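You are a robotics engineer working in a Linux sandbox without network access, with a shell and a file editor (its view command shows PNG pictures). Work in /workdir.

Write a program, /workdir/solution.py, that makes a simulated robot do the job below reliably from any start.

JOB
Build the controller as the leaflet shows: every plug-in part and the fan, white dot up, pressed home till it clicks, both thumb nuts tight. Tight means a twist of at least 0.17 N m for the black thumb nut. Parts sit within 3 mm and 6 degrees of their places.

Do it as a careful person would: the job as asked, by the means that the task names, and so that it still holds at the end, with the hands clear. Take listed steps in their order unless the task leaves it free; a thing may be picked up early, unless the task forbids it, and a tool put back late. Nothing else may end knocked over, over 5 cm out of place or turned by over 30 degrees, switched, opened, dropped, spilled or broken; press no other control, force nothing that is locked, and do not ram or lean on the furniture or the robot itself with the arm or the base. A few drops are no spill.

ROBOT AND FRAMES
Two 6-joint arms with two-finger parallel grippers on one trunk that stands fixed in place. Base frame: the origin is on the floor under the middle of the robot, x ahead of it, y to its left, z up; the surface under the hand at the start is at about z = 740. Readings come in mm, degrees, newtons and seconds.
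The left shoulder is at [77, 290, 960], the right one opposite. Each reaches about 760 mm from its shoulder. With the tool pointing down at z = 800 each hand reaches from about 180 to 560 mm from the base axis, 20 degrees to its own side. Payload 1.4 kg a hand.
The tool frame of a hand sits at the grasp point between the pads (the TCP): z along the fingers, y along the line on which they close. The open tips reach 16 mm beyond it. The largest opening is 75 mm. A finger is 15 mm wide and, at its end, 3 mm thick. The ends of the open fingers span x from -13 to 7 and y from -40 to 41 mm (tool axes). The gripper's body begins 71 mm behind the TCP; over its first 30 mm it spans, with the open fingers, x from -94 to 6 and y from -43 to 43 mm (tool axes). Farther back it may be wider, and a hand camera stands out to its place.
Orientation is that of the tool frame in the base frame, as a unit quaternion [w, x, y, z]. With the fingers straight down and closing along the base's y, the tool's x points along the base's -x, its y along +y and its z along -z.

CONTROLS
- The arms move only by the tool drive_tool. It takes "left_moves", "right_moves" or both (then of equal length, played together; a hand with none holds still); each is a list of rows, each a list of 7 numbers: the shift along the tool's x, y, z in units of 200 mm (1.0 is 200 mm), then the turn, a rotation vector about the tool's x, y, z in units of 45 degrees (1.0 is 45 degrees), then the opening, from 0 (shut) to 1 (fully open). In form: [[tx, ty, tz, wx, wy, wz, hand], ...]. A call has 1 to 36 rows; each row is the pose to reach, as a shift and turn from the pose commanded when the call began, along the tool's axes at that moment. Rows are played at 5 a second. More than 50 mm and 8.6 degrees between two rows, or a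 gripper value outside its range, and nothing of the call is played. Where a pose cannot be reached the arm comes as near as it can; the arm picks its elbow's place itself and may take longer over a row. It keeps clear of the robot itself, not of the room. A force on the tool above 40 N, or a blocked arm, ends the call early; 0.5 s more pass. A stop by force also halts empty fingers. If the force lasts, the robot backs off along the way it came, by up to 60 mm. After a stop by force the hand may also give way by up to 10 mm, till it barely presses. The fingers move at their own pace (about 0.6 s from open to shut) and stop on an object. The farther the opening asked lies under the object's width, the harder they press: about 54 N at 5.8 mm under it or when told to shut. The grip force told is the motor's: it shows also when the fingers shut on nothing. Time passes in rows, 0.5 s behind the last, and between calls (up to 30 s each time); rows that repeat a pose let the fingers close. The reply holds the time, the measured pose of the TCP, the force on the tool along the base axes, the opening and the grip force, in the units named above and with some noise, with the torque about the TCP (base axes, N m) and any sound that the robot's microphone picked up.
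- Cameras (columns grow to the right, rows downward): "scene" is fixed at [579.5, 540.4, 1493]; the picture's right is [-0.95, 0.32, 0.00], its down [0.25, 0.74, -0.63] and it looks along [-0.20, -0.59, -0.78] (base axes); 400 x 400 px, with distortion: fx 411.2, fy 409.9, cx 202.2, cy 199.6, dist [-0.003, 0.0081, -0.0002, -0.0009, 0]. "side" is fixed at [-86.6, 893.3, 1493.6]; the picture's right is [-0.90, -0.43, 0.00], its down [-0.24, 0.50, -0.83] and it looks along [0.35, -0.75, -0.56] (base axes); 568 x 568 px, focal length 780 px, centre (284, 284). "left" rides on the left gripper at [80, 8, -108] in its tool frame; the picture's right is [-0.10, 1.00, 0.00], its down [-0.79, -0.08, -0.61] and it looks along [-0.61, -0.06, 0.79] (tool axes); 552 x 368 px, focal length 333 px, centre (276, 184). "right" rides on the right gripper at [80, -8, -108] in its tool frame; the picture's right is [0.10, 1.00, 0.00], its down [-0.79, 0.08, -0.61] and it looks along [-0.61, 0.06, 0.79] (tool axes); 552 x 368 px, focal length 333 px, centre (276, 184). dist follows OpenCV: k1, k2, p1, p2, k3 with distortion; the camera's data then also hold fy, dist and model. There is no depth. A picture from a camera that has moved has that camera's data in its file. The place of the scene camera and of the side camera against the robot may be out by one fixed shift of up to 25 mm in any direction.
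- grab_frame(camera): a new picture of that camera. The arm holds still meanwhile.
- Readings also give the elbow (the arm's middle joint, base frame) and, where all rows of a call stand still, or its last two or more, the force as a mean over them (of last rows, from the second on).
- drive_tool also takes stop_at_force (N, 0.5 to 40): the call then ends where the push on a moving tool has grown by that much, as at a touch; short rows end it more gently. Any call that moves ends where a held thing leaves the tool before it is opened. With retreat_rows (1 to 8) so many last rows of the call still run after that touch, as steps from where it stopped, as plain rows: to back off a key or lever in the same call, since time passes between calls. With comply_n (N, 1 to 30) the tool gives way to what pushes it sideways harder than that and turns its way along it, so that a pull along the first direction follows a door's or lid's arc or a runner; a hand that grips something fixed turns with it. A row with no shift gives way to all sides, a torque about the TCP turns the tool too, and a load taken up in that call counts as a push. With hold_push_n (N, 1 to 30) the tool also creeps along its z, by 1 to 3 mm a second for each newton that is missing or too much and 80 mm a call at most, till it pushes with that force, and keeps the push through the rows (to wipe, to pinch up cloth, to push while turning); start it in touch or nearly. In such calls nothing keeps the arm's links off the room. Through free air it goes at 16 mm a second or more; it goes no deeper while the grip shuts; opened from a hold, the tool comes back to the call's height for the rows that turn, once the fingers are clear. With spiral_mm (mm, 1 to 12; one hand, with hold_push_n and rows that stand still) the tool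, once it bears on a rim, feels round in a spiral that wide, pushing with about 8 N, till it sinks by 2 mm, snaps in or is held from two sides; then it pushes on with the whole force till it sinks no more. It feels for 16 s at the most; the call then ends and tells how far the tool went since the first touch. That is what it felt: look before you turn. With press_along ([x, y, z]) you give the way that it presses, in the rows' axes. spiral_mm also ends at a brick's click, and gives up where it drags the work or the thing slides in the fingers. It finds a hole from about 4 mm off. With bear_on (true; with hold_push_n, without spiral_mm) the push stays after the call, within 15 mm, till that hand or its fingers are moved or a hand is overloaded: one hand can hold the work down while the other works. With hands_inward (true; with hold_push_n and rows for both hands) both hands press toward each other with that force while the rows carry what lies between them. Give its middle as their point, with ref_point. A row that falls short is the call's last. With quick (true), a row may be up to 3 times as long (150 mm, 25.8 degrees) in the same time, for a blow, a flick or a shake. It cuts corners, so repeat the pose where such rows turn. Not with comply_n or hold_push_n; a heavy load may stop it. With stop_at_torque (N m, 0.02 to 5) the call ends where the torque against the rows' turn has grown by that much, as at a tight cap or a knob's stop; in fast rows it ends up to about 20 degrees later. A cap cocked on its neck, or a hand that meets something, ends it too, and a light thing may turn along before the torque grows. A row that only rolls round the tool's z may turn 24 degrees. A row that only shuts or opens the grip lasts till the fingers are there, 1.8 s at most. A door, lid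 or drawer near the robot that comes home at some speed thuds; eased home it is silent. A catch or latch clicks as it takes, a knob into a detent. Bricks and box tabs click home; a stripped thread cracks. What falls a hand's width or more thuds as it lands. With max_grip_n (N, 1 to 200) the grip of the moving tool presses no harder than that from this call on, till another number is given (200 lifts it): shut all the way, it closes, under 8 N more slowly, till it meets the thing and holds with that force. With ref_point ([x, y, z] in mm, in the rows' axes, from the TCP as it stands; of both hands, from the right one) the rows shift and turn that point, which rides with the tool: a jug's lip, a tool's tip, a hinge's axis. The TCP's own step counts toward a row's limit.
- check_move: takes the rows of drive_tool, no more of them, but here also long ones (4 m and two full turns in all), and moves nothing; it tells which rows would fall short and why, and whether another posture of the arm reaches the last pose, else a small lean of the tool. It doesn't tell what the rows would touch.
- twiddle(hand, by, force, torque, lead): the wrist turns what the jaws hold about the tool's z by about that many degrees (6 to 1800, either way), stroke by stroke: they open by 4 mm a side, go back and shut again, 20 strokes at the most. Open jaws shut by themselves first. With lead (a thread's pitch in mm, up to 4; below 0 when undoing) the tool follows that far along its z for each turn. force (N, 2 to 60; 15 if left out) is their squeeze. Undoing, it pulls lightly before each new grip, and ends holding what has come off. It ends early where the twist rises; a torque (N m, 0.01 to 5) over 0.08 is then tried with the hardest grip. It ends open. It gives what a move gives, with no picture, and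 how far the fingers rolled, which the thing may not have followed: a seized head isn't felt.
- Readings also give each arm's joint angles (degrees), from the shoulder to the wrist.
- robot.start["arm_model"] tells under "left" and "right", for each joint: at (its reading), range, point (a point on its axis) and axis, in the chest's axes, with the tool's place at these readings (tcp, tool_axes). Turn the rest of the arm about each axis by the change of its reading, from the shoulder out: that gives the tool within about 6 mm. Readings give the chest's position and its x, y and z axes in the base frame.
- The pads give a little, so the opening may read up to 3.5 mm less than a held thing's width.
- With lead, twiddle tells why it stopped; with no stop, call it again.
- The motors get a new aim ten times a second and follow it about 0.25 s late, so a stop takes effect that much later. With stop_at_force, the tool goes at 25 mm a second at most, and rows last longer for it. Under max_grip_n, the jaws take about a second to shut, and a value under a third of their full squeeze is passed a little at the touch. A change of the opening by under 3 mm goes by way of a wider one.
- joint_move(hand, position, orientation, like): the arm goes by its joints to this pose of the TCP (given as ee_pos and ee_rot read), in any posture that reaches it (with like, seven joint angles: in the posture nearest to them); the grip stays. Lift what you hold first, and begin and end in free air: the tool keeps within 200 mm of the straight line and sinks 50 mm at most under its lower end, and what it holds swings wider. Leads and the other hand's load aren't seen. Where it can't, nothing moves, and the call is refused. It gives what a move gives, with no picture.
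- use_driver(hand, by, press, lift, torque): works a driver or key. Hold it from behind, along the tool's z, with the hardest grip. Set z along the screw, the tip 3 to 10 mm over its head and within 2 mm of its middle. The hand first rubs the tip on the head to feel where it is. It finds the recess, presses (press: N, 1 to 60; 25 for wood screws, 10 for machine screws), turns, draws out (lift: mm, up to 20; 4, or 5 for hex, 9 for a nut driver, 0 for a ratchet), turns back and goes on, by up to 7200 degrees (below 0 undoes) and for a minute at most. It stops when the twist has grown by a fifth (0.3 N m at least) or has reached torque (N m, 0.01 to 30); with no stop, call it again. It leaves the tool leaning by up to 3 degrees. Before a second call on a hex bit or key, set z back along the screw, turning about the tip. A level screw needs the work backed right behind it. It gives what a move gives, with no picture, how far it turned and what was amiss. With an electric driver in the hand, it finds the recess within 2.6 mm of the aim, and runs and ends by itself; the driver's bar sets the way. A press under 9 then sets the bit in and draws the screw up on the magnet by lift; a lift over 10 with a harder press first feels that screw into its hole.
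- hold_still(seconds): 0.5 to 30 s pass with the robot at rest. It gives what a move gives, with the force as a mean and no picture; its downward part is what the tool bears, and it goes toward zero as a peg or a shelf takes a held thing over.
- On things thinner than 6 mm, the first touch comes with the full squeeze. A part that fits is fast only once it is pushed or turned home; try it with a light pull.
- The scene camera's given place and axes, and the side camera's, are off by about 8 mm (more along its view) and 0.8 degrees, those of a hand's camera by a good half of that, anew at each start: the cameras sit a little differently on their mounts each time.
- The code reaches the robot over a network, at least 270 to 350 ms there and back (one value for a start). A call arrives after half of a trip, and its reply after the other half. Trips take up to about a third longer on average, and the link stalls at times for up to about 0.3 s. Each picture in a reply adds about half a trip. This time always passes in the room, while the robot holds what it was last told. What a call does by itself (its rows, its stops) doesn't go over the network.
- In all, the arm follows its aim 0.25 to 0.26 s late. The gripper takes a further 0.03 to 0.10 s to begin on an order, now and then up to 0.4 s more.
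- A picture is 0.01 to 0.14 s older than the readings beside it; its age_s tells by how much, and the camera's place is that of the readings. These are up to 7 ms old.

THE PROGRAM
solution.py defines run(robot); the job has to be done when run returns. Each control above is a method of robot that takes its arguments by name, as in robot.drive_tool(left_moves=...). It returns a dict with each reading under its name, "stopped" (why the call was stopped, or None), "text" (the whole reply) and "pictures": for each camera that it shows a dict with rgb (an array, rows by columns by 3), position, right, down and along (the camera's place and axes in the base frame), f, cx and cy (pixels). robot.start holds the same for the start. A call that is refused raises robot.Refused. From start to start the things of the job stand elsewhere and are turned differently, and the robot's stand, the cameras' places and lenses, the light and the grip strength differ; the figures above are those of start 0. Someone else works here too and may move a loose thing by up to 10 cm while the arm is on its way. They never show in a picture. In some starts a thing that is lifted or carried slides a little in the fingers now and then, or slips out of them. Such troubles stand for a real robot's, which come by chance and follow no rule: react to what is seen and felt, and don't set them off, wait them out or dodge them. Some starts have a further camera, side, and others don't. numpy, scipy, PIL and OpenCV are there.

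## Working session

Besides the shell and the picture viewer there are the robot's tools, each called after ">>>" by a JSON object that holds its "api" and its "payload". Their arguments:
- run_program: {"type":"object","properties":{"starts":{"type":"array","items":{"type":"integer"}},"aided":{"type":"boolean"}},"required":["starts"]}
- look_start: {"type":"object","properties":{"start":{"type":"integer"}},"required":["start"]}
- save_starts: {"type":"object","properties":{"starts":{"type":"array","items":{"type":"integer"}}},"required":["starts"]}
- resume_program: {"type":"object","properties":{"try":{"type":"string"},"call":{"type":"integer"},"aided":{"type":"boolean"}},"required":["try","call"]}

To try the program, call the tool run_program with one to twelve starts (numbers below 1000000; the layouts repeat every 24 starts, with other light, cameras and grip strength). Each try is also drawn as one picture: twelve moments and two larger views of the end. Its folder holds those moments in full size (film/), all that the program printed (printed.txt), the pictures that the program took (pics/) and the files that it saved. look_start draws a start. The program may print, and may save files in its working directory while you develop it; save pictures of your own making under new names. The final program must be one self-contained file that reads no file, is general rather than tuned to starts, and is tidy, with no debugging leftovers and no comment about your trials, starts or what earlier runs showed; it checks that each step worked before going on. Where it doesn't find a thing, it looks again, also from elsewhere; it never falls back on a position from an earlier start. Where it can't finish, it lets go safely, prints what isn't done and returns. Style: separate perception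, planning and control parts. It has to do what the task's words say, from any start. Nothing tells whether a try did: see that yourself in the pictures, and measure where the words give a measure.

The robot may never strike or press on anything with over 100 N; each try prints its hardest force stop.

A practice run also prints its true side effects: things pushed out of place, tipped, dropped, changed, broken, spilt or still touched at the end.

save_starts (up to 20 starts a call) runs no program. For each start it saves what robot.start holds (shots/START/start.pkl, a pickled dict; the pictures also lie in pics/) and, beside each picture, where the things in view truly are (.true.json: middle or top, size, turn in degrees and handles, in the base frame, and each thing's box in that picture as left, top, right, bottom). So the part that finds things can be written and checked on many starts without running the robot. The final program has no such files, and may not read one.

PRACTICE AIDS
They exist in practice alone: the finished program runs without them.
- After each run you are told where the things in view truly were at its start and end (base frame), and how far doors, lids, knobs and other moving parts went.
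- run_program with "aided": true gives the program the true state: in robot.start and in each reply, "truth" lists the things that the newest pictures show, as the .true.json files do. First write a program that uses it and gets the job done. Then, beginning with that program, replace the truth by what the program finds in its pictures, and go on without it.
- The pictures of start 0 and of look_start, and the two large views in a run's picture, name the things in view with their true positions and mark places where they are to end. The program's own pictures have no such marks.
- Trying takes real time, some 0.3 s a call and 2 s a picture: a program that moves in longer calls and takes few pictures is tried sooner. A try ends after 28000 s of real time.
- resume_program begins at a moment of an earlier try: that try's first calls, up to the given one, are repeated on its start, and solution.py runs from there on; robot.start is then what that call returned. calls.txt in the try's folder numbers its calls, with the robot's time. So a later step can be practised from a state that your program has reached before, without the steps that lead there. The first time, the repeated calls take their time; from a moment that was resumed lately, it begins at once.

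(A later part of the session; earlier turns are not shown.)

```bash
cd /workdir/dev; cat src/75_arms.py
```

```text
class Arms:
    """Moves the hands through free air, one at a time, and takes their pictures."""

    def __init__(self, robot):
        self.link, self.world = Link(robot), World()
        self.planner = Planner(self.world)
        self.hands = {name: Hand(self.link, self.world, name) for name in HANDS}
        self.busy = HANDS[0]

    def calibrate(self, hand):
        """Finds how the camera sits on the hand."""
        eye, support = locate_camera(Picture(self.link.robot.start['pictures'][hand.name]), hand.name, hand.width)
        if support < 0.5:
            self.park(hand)
            eye, support = max((eye, support), locate_camera(hand.picture(), hand.name, hand.width), key=lambda found: found[1])
        hand.arm.eye = eye

    def go(self, hand, T, opening=None):
        end = hand.arm.joints_for(T)
        if not end.any():
            raise Mishap('a pose is out of reach')
        hand.opening = hand.opening if opening is None else opening
        hand.relax()
        if not hand.follow(self.planner.route(hand.name, joints_for(hand.name, hand.aim), end, max(hand.opening, hand.width))):
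            raise Mishap('a hand was stopped on its way')
        hand.relax()

    def park(self, hand):
        side = SIDE[hand.name]
        T = pose(rz(50 * side) @ DOWN, (230, 480 * side, 960))
        if hand.miss(T) > 60:
            self.go(hand, T)

    def use(self, name):
        """That hand, once the other one is out of its way."""
        self.park(self.hands[HANDS[1 - HANDS.index(name)]])
        self.busy = name
        return self.hands[name]

    def look(self, hand):
        picture = hand.picture()
        self.world.observe(picture)
        return picture


class Scout:
    """Takes the cameras to where things are to be seen."""

    # Poses of the left hand that show its half of the table: x, y, z, pitch, yaw.
    TOURS = (((220, 230, 970, 5, 5), (300, 200, 990, 0, 45), (470, 320, 960, -27, 0), (460, 240, 950, -10, 30), (450, 160, 950, -7, 20),
              (270, 80, 950, 15, 20)),
             ((250, 400, 930, 5, 40), (400, 400, 930, -10, 40), (520, 330, 930, -25, -20), (510, 140, 930, -20, -30),
              (380, 250, 920, 0, -40), (370, 60, 920, 0, -50), (260, 170, 930, 15, -30)))

    def __init__(self, arms):
        self.arms, self.world, self.finder = arms, arms.world, Finder(arms.world)

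    def tour(self, stops):
        pictures = []
        for name in sorted(HANDS, key=lambda name: name != self.arms.busy):
            hand, side = self.arms.use(name), SIDE[name]
            for x, y, z, pitch, yaw in stops:
                self.arms.go(hand, pose(rz(yaw * side) @ ry(pitch) @ DOWN, (x, y * side, z)), 0)
                pictures.append(self.arms.look(hand))
        return pictures

    def views(self, point, distance, count, earlier=()):
        """The earlier pictures of a place, and more of it from other sides."""
        pictures = list(earlier)
        for _ in range(count):
            name, tool = self.arms.planner.viewpoint(point, distance, [picture.camera for picture in pictures], self.arms.busy)
            if name:
                hand = self.arms.use(name)
                self.arms.go(hand, tool, 0)
                pictures.append(self.arms.look(hand))
        return pictures

    def survey(self):
        """Looks over the whole table and enters all that is on it."""
        world, finder, pictures = self.world, self.finder, []
        for stops in self.TOURS:
            pictures += self.tour(stops)
            if finder.set_up(pictures):
                break
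        else:
            raise Defeat('the base, the board, the bridge or the holders were not found')
        finder.find_fixtures(pictures)
        unclear = []
        for name in ('fan', 'nut', 'processor', 'driver', 'fuse', 'relay', 'terminal', 'spacer'):
            for sighting in finder.sightings(pictures, KINDS[name]):
                if sighting.clear and world.lacks(KINDS[name]):
                    finder.enter(Thing(KINDS[name], None), sighting)
                else:
                    unclear.append((KINDS[name], sighting.middle))
        for kind, point in unclear:
            if world.lacks(kind):
                self.examine(Thing(kind, None), point)

    def confirm(self, thing, distance):
        """Whether a new picture, or a second one, shows the thing where it is thought to be."""
        thing.confirmed, pictures = False, []
        for _ in range(2):
            pictures = pictures if thing.confirmed else self.views(thing.middle, distance, 1, pictures)
        return thing.confirmed

    def examine(self, thing, point):
        """Looks closely at a place; True if the thing is there. Then the world holds its pose."""
        if thing.kind.large:
            return self.confirm(thing, 250)
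        self.world.forget(thing)
        pictures = []
        for count in (2, 1):
            pictures = self.views(point, 190, count, pictures)
            best = self.finder.identify(pictures, thing.kind, point, True)
            if not best.clear and pictures:
                best = max([best, *self.finder.sightings(pictures, thing.kind)], key=lambda sighting: sighting.merit)
            if best.clear and np.linalg.norm(best.middle - point) < 25:
                self.finder.enter(thing, best, pictures[-1])
                return True
            if best.merit < 0.4:
                break
            point, pictures = best.middle, pictures if np.linalg.norm(best.middle - point) < 25 else pictures[-1:]
        return False

    def search(self, thing):
        """Looks for a thing that is not where it was thought to be: round that place first, then everywhere."""
        for stops in [None] * (thing.pose is not None) + list(self.TOURS):
            if thing not in self.world.assembly():
                self.world.forget(thing)
            pictures = self.tour(stops) if stops else self.views(np.r_[thing.middle[:2], TABLE_TOP + 20], 300, 3)
            if thing.kind.large:
                if self.finder.relocate(pictures, thing) and self.examine(thing, thing.middle):
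                    return True
            elif any(self.examine(thing, sighting.middle) for sighting in self.finder.sightings(pictures, thing.kind)[:3]
                     if sighting.merit > (0.3 if stops else 0.7)):
                return True
        return False

    def update(self, thing):
        return self.examine(thing, thing.middle) or self.search(thing)

    def fetch(self, kind, place):
        """A loose thing of that kind that has just been seen; above all one that is in the way at its place."""
        world = self.world
        for thing in [thing for thing in world.things if thing.misses > 1 and thing.kind.colour not in (None, WHITE) and thing.kind is not kind]:
            self.update(thing)
        loose = [thing for thing in world.of_kind(kind.name) if not thing.built_in]
        thing = min(loose, key=lambda thing: (np.linalg.norm(thing.middle[:2] - place) > 25, len(thing.failures)), default=Thing(kind, None))
        if not (self.update(thing) if loose else self.search(thing)):
            raise Mishap(f'no {kind.name} was found')
        return thing


class Fitter:
    """Takes things up and puts them in place."""

    TIGHT = 0.3
    THREAD_PITCH, THREAD_START = 1.0, 6.0

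    def __init__(self, arms):
        self.arms, self.world, self.planner, self.link = arms, arms.world, arms.planner, arms.link
        self.hand = self.thing = self.origin = self.width = None
        self.heading = 0.0

    def pick(self, transfer):
        hand, thing = self.arms.use(transfer.hand), transfer.thing
        self.hand, self.thing, self.width = hand, thing, transfer.width

        def tool():
            return thing.pose @ transfer.take @ transfer.grasp

        thing.failures.append((hand.name, tool()))
        self.arms.go(hand, raised(tool(), HOVER), transfer.opening)
        self.arms.look(hand)
        if thing.misses:
            raise Mishap(f'the {thing.kind.name} is no longer there')
        if hand.move(raised(tool(), 14), 1) > 6 or not hand.line(tool(), 8) or hand.miss(tool()) > 7 or hand.settle(tool()) > 5:
            raise Mishap(f'the hand did not get round the {thing.kind.name}')
        hand.set_opening(0)
        if hand.width > transfer.widest:
            hand.set_opening(hand.width + 2 * FINGER_PLAY)
            hand.move(raised(hand.pose, 3), 1)
            hand.set_opening(0)
        if not self.width - 4.5 < hand.width < transfer.widest:
            hand.set_opening(max(transfer.opening, hand.width + 2 * FINGER_PLAY))
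            raise Mishap(f'the fingers missed the {thing.kind.name}')
        thing.failures.pop()
        self.origin, self.width = thing.pose @ transfer.take, max(self.width, hand.width)
        self.world.take(thing, hand.name, inv(hand.pose) @ self.origin, inv(transfer.grasp))
        self.lift(hand)

    def lift(self, hand):
        """Raises a hand; over the posts, so far that its load is clear of them."""
        load, rise = self.world.load_of(hand.name), HOVER
        if load:
            corners = apply(inv(self.world.one('base').pose) @ hand.pose @ load.grip, load.shape.corners)
            if any((corners[:, :2].min(0) < post).all() and (corners[:, :2].max(0) > post).all() for post in POSTS):
                rise = max(POST_TOP + 12 - corners[:, 2].min(), 5)
        hand.move(raised(hand.pose, rise), 6)

    def let_go(self, T):
        """Opens the hand without a jerk, and leaves the thing at T."""
        hand = self.hand
        hand.play([shift(z=0.3) @ hand.reading])
        self.world.put(self.thing, T, spread(1, 1, 1.5, 1, 1, 0.01 if self.thing.kind.round else 2))
        hand.set_opening(self.width + 2 * FINGER_PLAY + 4 * self.thing.kind.round)
        self.lift(hand)

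    def tool_at(self, T, height):
        return shift(z=height) @ T @ inv(self.thing.grip)

    def height_over(self, T):
        return (self.hand.pose @ self.thing.grip)[2, 3] - T[2, 3]

    def offset_from(self, T):
        return np.linalg.norm((self.hand.pose @ self.thing.grip - T)[:2, 3])

    def draw_up(self, T, height):
        self.hand.move(shift(z=height - self.height_over(T)) @ self.hand.pose, 2.5, 8)

    def set_down(self, T):
        hand = self.hand
        self.arms.go(hand, self.tool_at(T, 25))
        self.arms.look(hand)
        hand.line(self.tool_at(T, 4), 10)
        if hand.miss(self.tool_at(T, 4)) > 12:
            self.thing.failures.append((hand.name, self.tool_at(T, 0)))
            raise Mishap(f'the {self.thing.kind.name} could not be set down')
        hand.push(4, [np.eye(4)] * 7)
        self.let_go(hand.pose @ self.thing.grip)

    def put_down_here(self):
        """Lowers whatever is still held till it rests, and lets go."""
        if self.thing and self.thing.hand:
            for _ in range(4):
                self.hand.push(4, [np.eye(4)] * 20)
            self.let_go(self.hand.pose @ self.thing.grip)

    def align(self, place, height):
        """Brings the load over its place, which is looked at anew."""
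        hand = self.hand
        for _ in range(3):
            hand.move(self.tool_at(place(), height), 1.5)
            self.arms.look(hand)
            if not self.planner.suits(hand.name, self.thing, place(), self.width):
                raise Mishap(f'the {self.thing.kind.name} sits badly in the fingers')
            if hand.miss(self.tool_at(place(), height)) < 2:
                break
        if not any(thing.confirmed or not thing.misses for thing in self.world.assembly()):
            raise Mishap('the controller is no longer there')
        if hand.settle(self.tool_at(place(), height), 0.6) > 5:
            raise Mishap(f'the hand did not get to the place of the {self.thing.kind.name}')

    def plug_in(self, step, place):
        """Presses the load into its socket till it clicks."""
        hand, clicks = self.hand, self.link.clicks
        for spiral in (3, 4.5, 6):
            self.align(place, step.rim + 4)
            hand.push(25, spiral_mm=spiral)
            if self.link.clicks == clicks and self.height_over(place()) + hand.give < 3.5:
                hand.push(30, [np.eye(4)] * 10)
            if self.link.clicks > clicks:
                return
            self.draw_up(place(), step.rim + 5)
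        raise Mishap(f'the {self.thing.kind.name} did not click home')

    def wiggle(self, centre, size, turning):
        """Presses the load down lightly while moving it to and fro across the centre, so that it finds and follows a post."""
        here, moves = self.hand.pose @ self.thing.grip, []
        offset, yaw = centre[:2, 3] - here[:2, 3], wrap(yaw_of(centre) - yaw_of(here))
        for row in range(20):
            self.heading += 11
            share, swing = min(row / 3, 0.7), size * np.sin(np.pi * max(row - 1, 0) / 4.5)
            turn = turning * (share * yaw + 0.6 * swing * np.sin(2.3 * self.heading * RAD))
            moves.append(shift(*share * offset + swing * rz(self.heading)[:2, 0]) @ about(rz(turn), here[:3, 3]))
        self.hand.push(4, moves)

    def slip_on(self, step, place, bottom=0.0):
        """Lowers the load over the posts, down to `bottom`. Where it lands on them or beside them, it tries again a little aside."""
        turning = self.thing.kind.large
        for trial in range(14):
            radius, angle = 0.7 * np.sqrt(trial), 2.4 * trial
            aside = flat(radius * np.cos(angle), radius * np.sin(angle), 0, 0.6 * turning * radius * np.sin(1.7 * trial))
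            self.align(lambda: place() @ aside, step.rim + 4)
            height, stuck, beside = step.rim, 0, False
            while height > bottom + step.play / 2 and stuck < (1 if height > step.rim - 3 else 6) and not beside:
                self.wiggle(place() @ aside, 1.6 + 0.4 * stuck, turning)
                height, before = self.height_over(place()), height
                stuck, beside = stuck + 1 if height > before - 1 else 0, self.offset_from(place()) > 5
            if height < bottom + step.play + 1 and not beside:
                return
            self.draw_up(place(), step.rim + 5)
        raise Mishap(f'the {self.thing.kind.name} did not go onto the posts')

    def screw_down(self, low, high):
        """Turns a nut that sits on its thread, in strokes between the wrist's limits, till it is tight."""
        hand, grip, frame = self.hand, self.thing.grip, self.hand.pose @ self.thing.grip
        frame, angle, frictions = flat(*frame[:3, 3], yaw_of(frame) - high), high, []

        def tool(yaw, sink=0.0):
            return shift(z=-sink) @ frame @ pose(rz(yaw)) @ inv(grip)

        def turn_to(end, press=0.0, **options):
            nonlocal frame, angle
            yaws = np.linspace(angle, end, int((angle - end) / 8) + 2)[1:]
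            free = hand.play([hand.reading_at(tool(yaw, press + (angle - yaw) / 360 * self.THREAD_PITCH)) for yaw in yaws], **options)
            if not free:
                end = low - 30 + (yaw_of(inv(frame) @ hand.pose @ grip) - low + 30) % 360
            frame, angle = shift(z=(end - angle) / 360 * self.THREAD_PITCH) @ frame, end
            return free

        def make_room():
            nonlocal angle
            if angle < low + 8:
                hand.opening = self.width + 2 * FINGER_PLAY + 2
                hand.play([hand.reading_at(tool(yaw)) for yaw in (angle, *np.linspace(angle, high, int((high - angle) / 8) + 2))])
                hand.settle(tool(high), 1)
                hand.set_opening(0)
                angle = high

        for stroke in range(int(2.5 * 360 * self.THREAD_START / self.THREAD_PITCH / (high - low))):
            make_room()
            if turn_to(low, 1.5 * (stroke == 0), stop_at_torque=0.15):
                frictions.append(hand.torque)
                continue
            for _ in range(16):
                make_room()
                turn_to(angle - 5)
                hand.play([hand.aim] * 3)
                if hand.torque > self.TIGHT + max(np.median(frictions or [0.1]), 0):
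                    return True
        return False

    def mount(self, step, turn):
        """Takes the load to its place, makes it fast there and lets go. Returns how it is turned in its seat."""
        hand, thing, tight = self.hand, self.thing, True
        if step.screwed:
            low, high = self.planner.roll_range(hand.name, thing, shift(z=step.rim + 10) @ step.goal(self.world))
            if high - low < 50:
                raise Mishap('the wrist has no room to turn the nut')
            turn = pose(rz(high))

        def place():
            return step.goal(self.world) @ turn

        thing.failures.append((hand.name, self.tool_at(place(), 0)))
        self.arms.go(hand, self.tool_at(place(), step.rim + 18))
        if step.screwed:
            self.slip_on(step, place, self.THREAD_START)
            tight = self.screw_down(low, high)
        elif step.on_posts:
            self.slip_on(step, place)
            hand.push(5)
        else:
            self.plug_in(step, place)
        self.let_go(place())
        self.arms.look(hand)
        if not tight:
            raise Defeat('a nut did not get tight')
        return turn

    def recover(self):
        """Ends a failed attempt with the hand empty and in free air. Returns the thing if it has slipped out."""
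        hand, thing, lost = self.hand, self.thing, None
        if hand and thing.hand and hand.width < 1.5:
            thing.pose, lost = hand.pose @ thing.grip, thing
            self.world.forget(thing)
        for hand in self.arms.hands.values():
            if hand.pose[2, 3] < TABLE_TOP + 110 or self.world.load_of(hand.name):
                self.lift(hand)
        if thing and thing.hand:
            self.set_down(self.origin)
        return lost
```

```bash
cd /workdir/dev; cat src/50_world.py src/55_finder.py
```

```text
# ======================================================================================================================
# Perception: what is known of the arms and the things
# ======================================================================================================================

class Thing:
    """A thing lies free, rides in a `hand` (at `grip` in the tool frame) or is built onto a `parent` (at `seat`)."""

    def __init__(self, kind, T):
        self.kind, self.shape, self.pose = kind, kind.shape, T
        self.rows = self.hand = self.grip = self.grip_doubt = self.parent = self.seat = None
        self.confirmed = self.built_in = False
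        self.misses, self.failures = 0, []

    @property
    def middle(self):
        return apply(self.pose, self.shape.middle)


class World:
    """One Kalman filter over the errors of both arms and the poses of the things."""

    MEASURING_FLOOR = spread(0.15, 0.15, 0.2, 0.05, 0.05, 0.03)

    def __init__(self):
        self.arms = {hand: ArmModel(hand) for hand in HANDS}
        n = len(ArmModel.SIGMAS)
        self.arm_rows = {hand: np.arange(n) + k * n for k, hand in enumerate(HANDS)}
        self.cov = np.diag(np.tile(ArmModel.SIGMAS, 2) ** 2)
        self.last_joints = {hand: SQUARE_POSTURE for hand in HANDS}
        self.things, self.fixtures, self.rests = [], [(TRUNK, np.eye(4))], []

    def of_kind(self, name):
        return [thing for thing in self.things if thing.kind.name == name]

    def load_of(self, hand):
        return next((thing for thing in self.things if thing.hand == hand), None)

    def one(self, name):
        return next(iter(self.of_kind(name)), None)

    def lacks(self, kind):
        return len(self.of_kind(kind.name)) < kind.count

    def assembly(self):
        """The base and the plates that are built onto it, from the bottom up."""
        return self.of_kind('base') + [thing for name in ('board', 'bridge') for thing in self.of_kind(name) if thing.built_in]

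    def obstacles(self, without=()):
        things = [(thing.shape, thing.pose) for thing in self.things if not thing.hand and thing not in without]
        return things + self.fixtures + [(MAT, holders.pose) for holders in self.of_kind('holders')]

    def inside_mat(self, points):
        """How far each point lies inside the mat's edge."""
        local, edge = apply(inv(self.one('holders').pose), points)[..., :2], MAT.solids[0].corners[:, :2]
        return np.minimum(local - edge.min(0), edge.max(0) - local).min(-1)

    def ground(self, xy):
        """The height of the surface at each place: of the table, the mat, the base or the board."""
        height = np.full(np.shape(xy)[:-1], TABLE_TOP, np.float32)
        plates = [(thing.shape, thing.pose) for thing in self.of_kind('base') + self.of_kind('board') if not thing.hand]
        for shape, T in [(MAT, self.one('holders').pose)] + plates:
            local, corners = (xy - T[:2, 3]) @ T[:2, :2], shape.solids[0].corners[:, :2]
            height = np.maximum(height, np.float32(T[2, 3]) * ((local > corners.min(0)) & (local < corners.max(0))).all(-1))
        return height

    def put(self, thing, T, doubt):
        """Takes a thing to lie free at T, whatever was known of it."""
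        if thing.rows is None:
            thing.rows = np.arange(6) + len(self.cov)
            self.cov = np.pad(self.cov, (0, 6))
        if thing not in self.things:
            self.things.append(thing)
        thing.pose, thing.hand, thing.parent, thing.confirmed, thing.misses = T, None, None, False, 0
        self.cov[thing.rows] = self.cov[:, thing.rows] = 0
        self.loosen(thing, doubt)
        return thing

    def forget(self, thing):
        thing.hand = None
        if thing in self.things:
            self.things.remove(thing)

    def loosen(self, thing, doubt):
        self.cov[np.ix_(thing.rows, thing.rows)] += doubt

    def take(self, thing, hand, found, planned):
        """A hand has shut on a thing that it `found` at this pose. The pads have drawn it into line, as was `planned`."""
        middle = apply(found, thing.shape.middle)
        middle[1] = apply(planned, thing.shape.middle)[1]
        R = turn_onto(found[:3, :3] @ planned[1, :3], [0, 1, 0]) @ found[:3, :3]
        thing.hand, thing.grip = hand, pose(R, middle - R @ thing.shape.middle)
        thing.grip_doubt = spread(1, 0.4, 0.9, 0.6, 1 if thing.kind.large else 0.5, 0.8, frame=thing.grip)

    def build_in(self, thing, parent, seat):
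        """A plate stays a landmark of its own; a small thing goes with its parent from now on."""
        thing.built_in = True
        if not thing.kind.large:
            thing.parent, thing.seat, thing.pose = parent, seat, parent.pose @ seat

    def correct(self, change):
        for hand, arm in self.arms.items():
            arm.errors += change[self.arm_rows[hand]]
        for thing in self.things:
            thing.pose = thing.pose @ untwist(change[thing.rows])
        for thing in self.things:
            if thing.parent:
                thing.pose = thing.parent.pose @ thing.seat

    def pin(self, thing, axis, change, sigma):
        """Takes in that one number of a thing's twist has to change by so much."""
        column = self.cov[:, thing.rows[axis]].copy()
        gain = column / (column[thing.rows[axis]] + sigma ** 2)
        self.correct(gain * change)
        self.cov -= np.outer(gain, column)

    def note_move(self, hand, joints):
        """The passing errors of an arm fade as its posture changes, and each joint that moves may take up its play."""
        moved, self.last_joints[hand] = np.abs(joints - self.last_joints[hand]), joints
        rows, kept = self.arm_rows[hand][ArmModel.PASSING], np.exp(-np.linalg.norm(moved) / 70)
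        self.arms[hand].errors[ArmModel.PASSING] *= kept
        self.cov[rows] *= kept
        self.cov[:, rows] *= kept
        self.cov[rows, rows] += (1 - kept ** 2) * ArmModel.SIGMAS[ArmModel.PASSING] ** 2 + (0.02 + 0.05 * np.minimum(moved, 1)) ** 2

    def camera(self, picture):
        arm = self.arms[picture.hand]
        return arm.true_pose(picture.joints) @ arm.eye

    def around(self, picture, camera, thing, T):
        """The other things that overlap this one in the picture."""
        def bearing(shape, P):
            ray = apply(inv(camera) @ P, shape.middle)
            return unit(ray), np.arcsin(min(shape.radius / np.linalg.norm(ray), 1)) / RAD
        ray, size = bearing(thing.shape, T)
        others = [(other, *bearing(other.shape, other.pose)) for other in self.things if other is not thing and not other.hand]
        return [(other.shape, inv(camera) @ other.pose) for other, ray_2, size_2 in others if angle_between(ray, ray_2) < size + size_2]

    def measure(self, picture, thing, extra_doubt=None, guess=None):
        """Fits a free thing to the picture and, if that works, corrects all that is known. Returns the fit."""
        arm, camera = self.arms[picture.hand], self.camera(picture)
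        J = np.zeros((6, len(self.cov)))
        J[:, thing.rows] = np.eye(6)
        J[:, self.arm_rows[picture.hand]] = -adjoint(inv(thing.pose) @ camera @ inv(arm.eye)) @ arm.jacobian(picture.joints)
        doubt = J @ self.cov @ J.T + (0 if extra_doubt is None else extra_doubt)
        prior = doubt + self.MEASURING_FLOOR
        fit = Fit(picture, thing.shape, inv(camera) @ thing.pose, prior, self.around(picture, camera, thing, thing.pose), guess)
        if fit.good(thing.kind.least_support):
            if extra_doubt is not None:
                self.loosen(thing, extra_doubt)
            gain = self.cov @ J.T @ np.linalg.inv(prior)
            self.correct(gain @ fit.twist)
            self.cov -= gain @ (prior - np.linalg.inv(np.linalg.inv(prior) + fit.information)) @ gain.T
            self.cov = (self.cov + self.cov.T) / 2
        return fit

    def measure_load(self, picture, thing, fingers):
        """Fits a held thing. It may have slid down in the fingers; a large one may also have swung."""
        arm, fits, to_thing = self.arms[picture.hand], [], adjoint(inv(thing.grip) @ shift(z=10))
        to_camera, fall = inv(arm.eye), np.r_[arm.true_pose(picture.joints)[2, :3] * [4, 0, 4], 0, 0, 0]
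        creep, swing = (0.7, 10) if thing.kind.large else (0.2, 1.5)
        for slip, handicap in ((spread(0.3, 0.1, 0.3, 0.1, creep, 0.2), 0), (spread(1.8, 0.5, 1.8, 1, swing, 2) + np.outer(fall, fall), 0.1)):
            prior = thing.grip_doubt + to_thing @ slip @ to_thing.T
            fit = Fit(picture, thing.shape, to_camera @ thing.grip, prior, [(fingers, to_camera)])
            fits.append((fit.support - 0.006 * fit.surprise - handicap, fit, prior))
            if fit.good(0.75) and fit.surprise < 12:
                break
        _, fit, prior = max(fits, key=lambda entry: entry[0])
        if fit.good(thing.kind.least_support):
            thing.grip, thing.grip_doubt = inv(to_camera) @ fit.pose, np.linalg.inv(np.linalg.inv(prior) + fit.information)
        return fit

    def observe(self, picture):
        """Takes in a picture. Marks which of the things in view it confirms, and returns their fits."""
        hand, fits = picture.hand, {}
        to_camera, load = inv(self.arms[hand].eye), self.load_of(hand)
        fingers = Shape(finger_solids(picture.opening))
        self.note_move(hand, picture.joints)
        picture.cover(GRIPPER_FRONT, to_camera)
        if load:
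            fits[load] = self.measure_load(picture, load, fingers)
            picture.cover(load.shape, to_camera @ load.grip)
        picture.cover(fingers, to_camera)
        for thing in sorted(self.things, key=lambda t: self.nearness(picture, t), reverse=True):
            if not thing.hand and not thing.parent and self.nearness(picture, thing) > 0:
                fit = self.measure(picture, thing)
                if fit.seen > 30 and not fit.good(thing.kind.least_support) and thing.kind.name != 'holders':
                    fit = self.measure(picture, thing, spread(5, 5, 0.2, 0.2, 0.2, 3 if thing.kind.large else 10, frame=thing.pose))
                fits[thing] = fit
        for thing, fit in fits.items():
            thing.confirmed = fit.good(thing.kind.least_support)
            thing.misses = 0 if thing.confirmed else thing.misses + (fit.seen > 100 and fit.support < 0.5 * thing.kind.least_support)
        picture.camera = self.camera(picture)
        return fits

    def nearness(self, picture, thing):
        """How large a thing shows in the picture; 0 if too little of it is there to be of use."""
        points = apply(inv(self.camera(picture)) @ thing.pose, thing.shape.points)
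        share = np.mean(picture.shows(picture.project(points)) & (points[:, 2] > 40))
        size = thing.shape.radius * picture.f / max(points[:, 2].mean(), 40)
        return share * size if share > (0.25 if thing.kind.large else 0.7) and size > 12 else 0.0


# ======================================================================================================================
# Perception: finding the things
# ======================================================================================================================

class Sighting:
    """A pose at which pictures may show a thing. From a `merit` of 1 on they show it clearly."""

    def __init__(self, kind, T, merit):
        self.pose, self.middle, self.merit, self.clear = T, apply(T, kind.shape.middle), merit, merit >= 1


class Finder:
    """Finds things in pictures and enters them into the world."""

    STANDING = {'holders': MAT_THICKNESS, 'board': MAT_THICKNESS + REST_HEIGHT, 'base': MAT_THICKNESS, 'bridge': MAT_THICKNESS + REST_HEIGHT}
    FARTHEST = 790

    def __init__(self, world):
        self.world = world

    def single_views(self, pictures, kind, bottom, doubt):
        """Where single pictures show a large thing, the clearest first: (length of outline on edges, picture, pose seen from the camera)."""
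        swept = [(score, picture, T) for picture in pictures
                 for score, T in sweep(TopView([picture], 5), kind.shape, bottom, yaws=(0, 360 / len(kind.symmetries)))]
        found = []
        for _, picture, T in sorted(swept, key=lambda entry: -entry[0])[:7]:
            guesses = [inv(picture.camera) @ T @ pose(rz(turn)) for turn in range(0, 360 // len(kind.symmetries), 180)]
            fit = max((Fit(picture, kind.shape, X, doubt) for X in guesses), key=lambda fit: fit.support)
            if fit.good(0.55):
                found.append(((fit.support - 0.45) * fit.seen * fit.pose[2, 3] / picture.f, picture, fit.pose))
        return sorted(found, key=lambda entry: -entry[0])

    def set_up(self, pictures):
        """Finds the large things, and with them the errors of the arms."""
        world = self.world
        sightings = {name: self.single_views(pictures, KINDS[name], TABLE_TOP + height, spread(6, 6, 20, 4, 4, 4))
                     for name, height in self.STANDING.items()}
        for name, height in self.STANDING.items():
            thing, kind = world.one(name), KINDS[name]
            for _, picture, X in sightings[name]:
                world.note_move(picture.hand, picture.joints)
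                T = world.camera(picture) @ X
                if thing is None:
                    thing = Thing(kind, T)
                    world.put(thing, resting(kind.shape, rz(yaw_of(T)), *thing.middle[:2], TABLE_TOP + height),
                              spread(40, 40, 0.2 if name == 'holders' else 6, 0.15, 0.15, 8))
                turn = min(kind.symmetries, key=lambda turn: abs(wrap(yaw_of(T @ turn) - yaw_of(thing.pose))))
                world.measure(picture, thing, guess=X @ turn)
        if any(world.lacks(KINDS[name]) for name in self.STANDING):
            return False
        world.rests = [(thing.shape, thing.pose) for thing in world.of_kind('board') + world.of_kind('bridge')]
        for thing in world.things:
            bottom = thing.pose[2, 3] + thing.shape.low[2] - TABLE_TOP
            world.pin(thing, 2, min(np.array([0, MAT_THICKNESS, MAT_THICKNESS + REST_HEIGHT]) - bottom, key=abs), 0.25)
        for picture in pictures:
            world.observe(picture)
        return True

    def relocate(self, pictures, thing):
        """Finds a large thing anew. What is built together with it has moved along."""
        world, kind = self.world, thing.kind
        together = world.assembly() if thing in world.assembly() else []
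        bottom = thing.pose[2, 3] + kind.shape.low[2] if together else TABLE_TOP + MAT_THICKNESS + 4
        for _, picture, X in self.single_views(pictures, kind, bottom, spread(6, 6, 20, 6, 6, 4))[:1]:
            T = picture.camera @ X
            T = min(T @ kind.symmetries, key=lambda turned: abs(wrap(yaw_of(turned) - yaw_of(thing.pose))))
            move = flat(*T[:2, 3], thing.pose[2, 3], yaw_of(T)) @ inv(flat(*thing.pose[:3, 3], yaw_of(thing.pose)))
            for member in together:
                world.put(member, move @ member.pose, spread(3, 3, 0.3, 0.15, 0.15, 1.5))
            if not together:
                world.put(thing, T, spread(3, 3, 4, 2, 2, 1.5))
            return True
        return False

    def find_fixtures(self, pictures):
        """Enters the leaflet, the green cloth and the blue binder as obstacles."""
        view = TopView(pictures, 3)
        view.allowed = view.xy[..., 0] > self.world.one('holders').middle[0] + 100
        self.world.fixtures += [(STAND, T) for _, T in sweep(view, CARD, TABLE_TOP, yaws=(-30, 30))]
        for stuff, height, taper in ((GREEN, 40, 0.6), (BLUE, 330, 1.0)):
            patches = (view.mean([self.unexplained(picture, stuff) for picture in pictures], TABLE_TOP) > 0.4) & self.open_cells(view)
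            patches = cv2.morphologyEx(patches.astype(np.uint8), cv2.MORPH_OPEN, np.ones((7, 7)))
            patches = cv2.dilate(patches, np.ones((7, 7))) if stuff == BLUE else patches
            for contour in cv2.findContours(patches, cv2.RETR_EXTERNAL, cv2.CHAIN_APPROX_SIMPLE)[0]:
                if cv2.contourArea(contour) * view.cell ** 2 > 2600:
                    columns, rows = cv2.approxPolyDP(cv2.convexHull(contour), 1, True)[:, 0].T
                    foot = view.xy[rows, columns]
                    top = foot.mean(0) + taper * (foot - foot.mean(0))
                    solid = Solid([(*p, TABLE_TOP) for p in foot], [(*p, TABLE_TOP + height) for p in top], stuff)
                    self.world.fixtures.append((Shape([solid]), np.eye(4)))

    def open_cells(self, view):
        """The cells that no tall fixture stands on."""
        points = np.dstack([view.xy, np.full(view.xy.shape[:2], TABLE_TOP + 1)])
        return np.all([shape.distance(apply(inv(T), points)) > 0 for shape, T in self.world.fixtures if shape.high[2] - shape.low[2] > 45], 0)

    def unexplained(self, picture, stuff):
        """The picture's likeness to a stuff, but nowhere above 0 where a known thing accounts for it."""
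        alike = (BLACK, HOLE, GREY, METAL, MIRROR) if stuff == BLACK else (stuff,)
        solids = [(apply(thing.pose, solid.corners), solid.stuff) for thing in self.world.things if not thing.hand for solid in thing.shape.solids]
        known = np.zeros(picture.free.shape, np.uint8)
        for corners, own in sorted(solids, key=lambda solid: solid[0][:, 2].max()):
            picture.fill(known, apply(inv(picture.camera), corners), int(own in alike))
        return np.minimum(likeness(picture, stuff), 1 - cv2.dilate(known, np.ones((7, 7))))

    def polish(self, pictures, kind, T, level):
        """Fits a pose to the edges in several pictures. Returns it with the mean share of its outline that lies on edges."""
        upright = level and abs(T[2, 2]) > 0.99
        doubt = spread(2.5, 2.5, 2, *[1 if upright else 8] * 2, 0.01 if kind.round and upright else 8, frame=T)
        centred = adjoint(shift(*kind.shape.middle))
        doubt, sway, supports = centred @ doubt @ centred.T, spread(0.8, 0.8, 0.8, 0.3, 0.3, 0.3), []
        for picture in pictures + pictures[:1]:
            others = self.world.around(picture, picture.camera, Thing(kind, T), T)
            fit = Fit(picture, kind.shape, inv(picture.camera) @ T, doubt + sway, others)
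            supports.append((fit.support - 0.01 * fit.surprise, fit.seen + 1))
            if fit.good(0.35):
                gain = doubt @ np.linalg.inv(doubt + sway)
                T = T @ untwist(gain @ fit.twist)
                doubt = doubt - gain @ (doubt + sway - np.linalg.inv(np.linalg.inv(doubt + sway) + fit.information)) @ gain.T
        supports, weights = zip(*supports[1:])
        return T, np.average(supports, weights=weights)

    @staticmethod
    def dot_first(pictures, kind, T):
        """The pose of a dark thing with a pale dot on its top, turned over if the pictures show that dot on the other side."""
        turned, ring, votes = T @ about(rx(180), kind.shape.middle), np.array([rz(angle)[0] for angle in range(0, 360, 20)]), 0.0
        for picture, (P, sign) in itertools.product(pictures, ((T, 1), (turned, -1))):
            X = inv(picture.camera) @ P @ shift(z=kind.shape.high[2])
            inner, outer = (np.percentile(np.log(sample(picture.smooth, picture.project(apply(X, radius * ring))).mean(1) + 10), share)
                            for radius, share in ((4, 70), (14, 40)))
            votes += sign * max(-unit(X[:3, 3]) @ X[:3, 2] - 0.2, 0) * np.clip(inner - outer - 0.9, -0.9, 0.9)
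        return T if votes >= 0 else turned

    @staticmethod
    def closest(pictures, kind, point):
        """The three pictures that show a thing at the point best."""
        rated = []
        for picture in pictures:
            ring = apply(inv(picture.camera), point + 0.6 * kind.shape.radius * np.vstack([np.eye(3), -np.eye(3)]))
            shown = np.mean(picture.shows(picture.project(ring)))
            if ring[0, 2] > 60 and shown > 0.4:
                rated.append((ring[0, 2] / shown ** 2, picture))
        return [picture for _, picture in sorted(rated, key=lambda entry: entry[0])[:3]]

    def identify(self, pictures, kind, point, leaning):
        """The best sighting of a small thing near the point."""
        pictures, best = self.closest(pictures, kind, point), (-1, resting(kind.shape, np.eye(3), *point[:2], TABLE_TOP), 0)
        if pictures and kind.colour == WHITE:
            return max([Sighting(kind, *best[1:]), *self.tubes(TopView(pictures, 1.2, point[:2], (70, 70)), kind, 1, point)], key=lambda s: s.merit)
        stuffs = set(kind.shape.stuff) & {kind.colour, BLACK, WHITE}
        evidence = [{stuff: self.unexplained(picture, stuff) for stuff in stuffs} for picture in pictures]
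        for score, T, level in best_attitudes(pictures, evidence, kind, point, self.world.ground(point[:2]), leaning) if pictures else ():
            T, support = self.polish(pictures, kind, self.dot_first(pictures, kind, T) if WHITE in stuffs else T, level)
            if 0.7 * min(score, 0.9) + support + 0.03 * level > best[0]:
                best = 0.7 * min(score, 0.9) + support + 0.03 * level, T, min(support / 0.48, 0.6 + 5 * score)
        return Sighting(kind, *best[1:])

    def tubes(self, view, kind, count, point=None):
        """Sightings of a pale tube, standing or lying, by its edges alone."""
        ground, found = self.world.ground(view.xy), []
        for other in self.world.of_kind(kind.name):
            view.allowed &= np.linalg.norm(view.xy - other.middle[:2], axis=2) > 12
        if point is not None:
            view.allowed &= np.linalg.norm(view.xy - point[:2], axis=2) < 25
        for tilt, yaws, needed in ((0, (0, 1), 0.27), (90, (0, 180), 0.42)):
            for score, T in sweep(view, kind.shape, ground, tilt, yaws, count):
                found.append(Sighting(kind, T, score / needed))
        return found

    def spots(self, view, kind, count):
        """Places at which the pictures show the colour of a kind of thing."""
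        height = self.world.ground(view.xy) + kind.shape.middle[2]
        colour = view.mean([np.maximum(self.unexplained(picture, kind.colour), 0) for picture in view.pictures], height)
        size = kind.shape.radius / view.cell
        disc = cv2.getStructuringElement(cv2.MORPH_ELLIPSE, (2 * round(0.7 * size) + 1,) * 2).astype(np.float32)
        inside, around = cv2.filter2D(colour, -1, disc / disc.sum()), cv2.GaussianBlur(colour, (0, 0), 1.3 * size)
        score = cv2.GaussianBlur(inside, (0, 0), 0.2 * size) - 1.3 * around - 0.004
        return [np.r_[view.xy[cell], height[cell]] for cell in view.peaks(score, kind.shape.radius, count)]

    def sightings(self, pictures, kind, leaning=False):
        """Where the pictures may show small things of a kind that are not known yet, the clearest first."""
        view, count = TopView(pictures, 1.5 if kind.colour == WHITE else 2.5), kind.count - len(self.world.of_kind(kind.name)) + 2
        view.allowed = self.open_cells(view) & (view.xy[..., 0] < self.FARTHEST)
        if kind.colour == WHITE:
            found = self.tubes(view, kind, count)
        else:
            found = [self.identify(pictures, kind, point, leaning) for point in self.spots(view, kind, count)]
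        found.sort(key=lambda sighting: -sighting.merit)
        return [s for k, s in enumerate(found) if all(np.linalg.norm(s.middle - other.middle) > 0.8 * kind.shape.radius for other in found[:k])]

    def could_lean(self, thing, T):
        """Whether a thing at T is close to the mat's edge or to anything else."""
        world, inside = self.world, self.world.inside_mat(apply(T, thing.shape.corners))
        others = [(shape, P) for shape, P in world.obstacles([thing]) + world.rests if shape is not MAT]
        points = apply(T, thing.shape.points)
        return inside.min() < 3 and inside.max() > -3 or any(shape.distance(apply(inv(P), points)).min() < 3 for shape, P in others)

    def enter(self, thing, sighting, picture=None):
        """Puts a small thing into the world, and ties it to the camera if one has just seen it."""
        T, shape = sighting.pose, thing.shape
        upright = angle_between(T[:3, 2], UP) < (6.5 if self.could_lean(thing, T) else 25)
        if upright:
            T = pose(turn_onto(T[:3, 2], UP) @ T[:3, :3], T[:3, 3])
            T[:3, 3] += sighting.middle - apply(T, shape.middle)
            ground = float(self.world.ground(sighting.middle[:2]))
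            T[2, 3] = ground if abs(T[2, 3] - ground) < 3.5 else T[2, 3]
        doubt = spread(2, 2, 0.5, 0.5, 0.5, 0.01 if thing.kind.round else 4) if upright else spread(2, 2, 1.5, 3, 3, 3, frame=T)
        self.world.put(thing, T, doubt)
        if picture:
            self.world.measure(picture, thing)
        return thing
```

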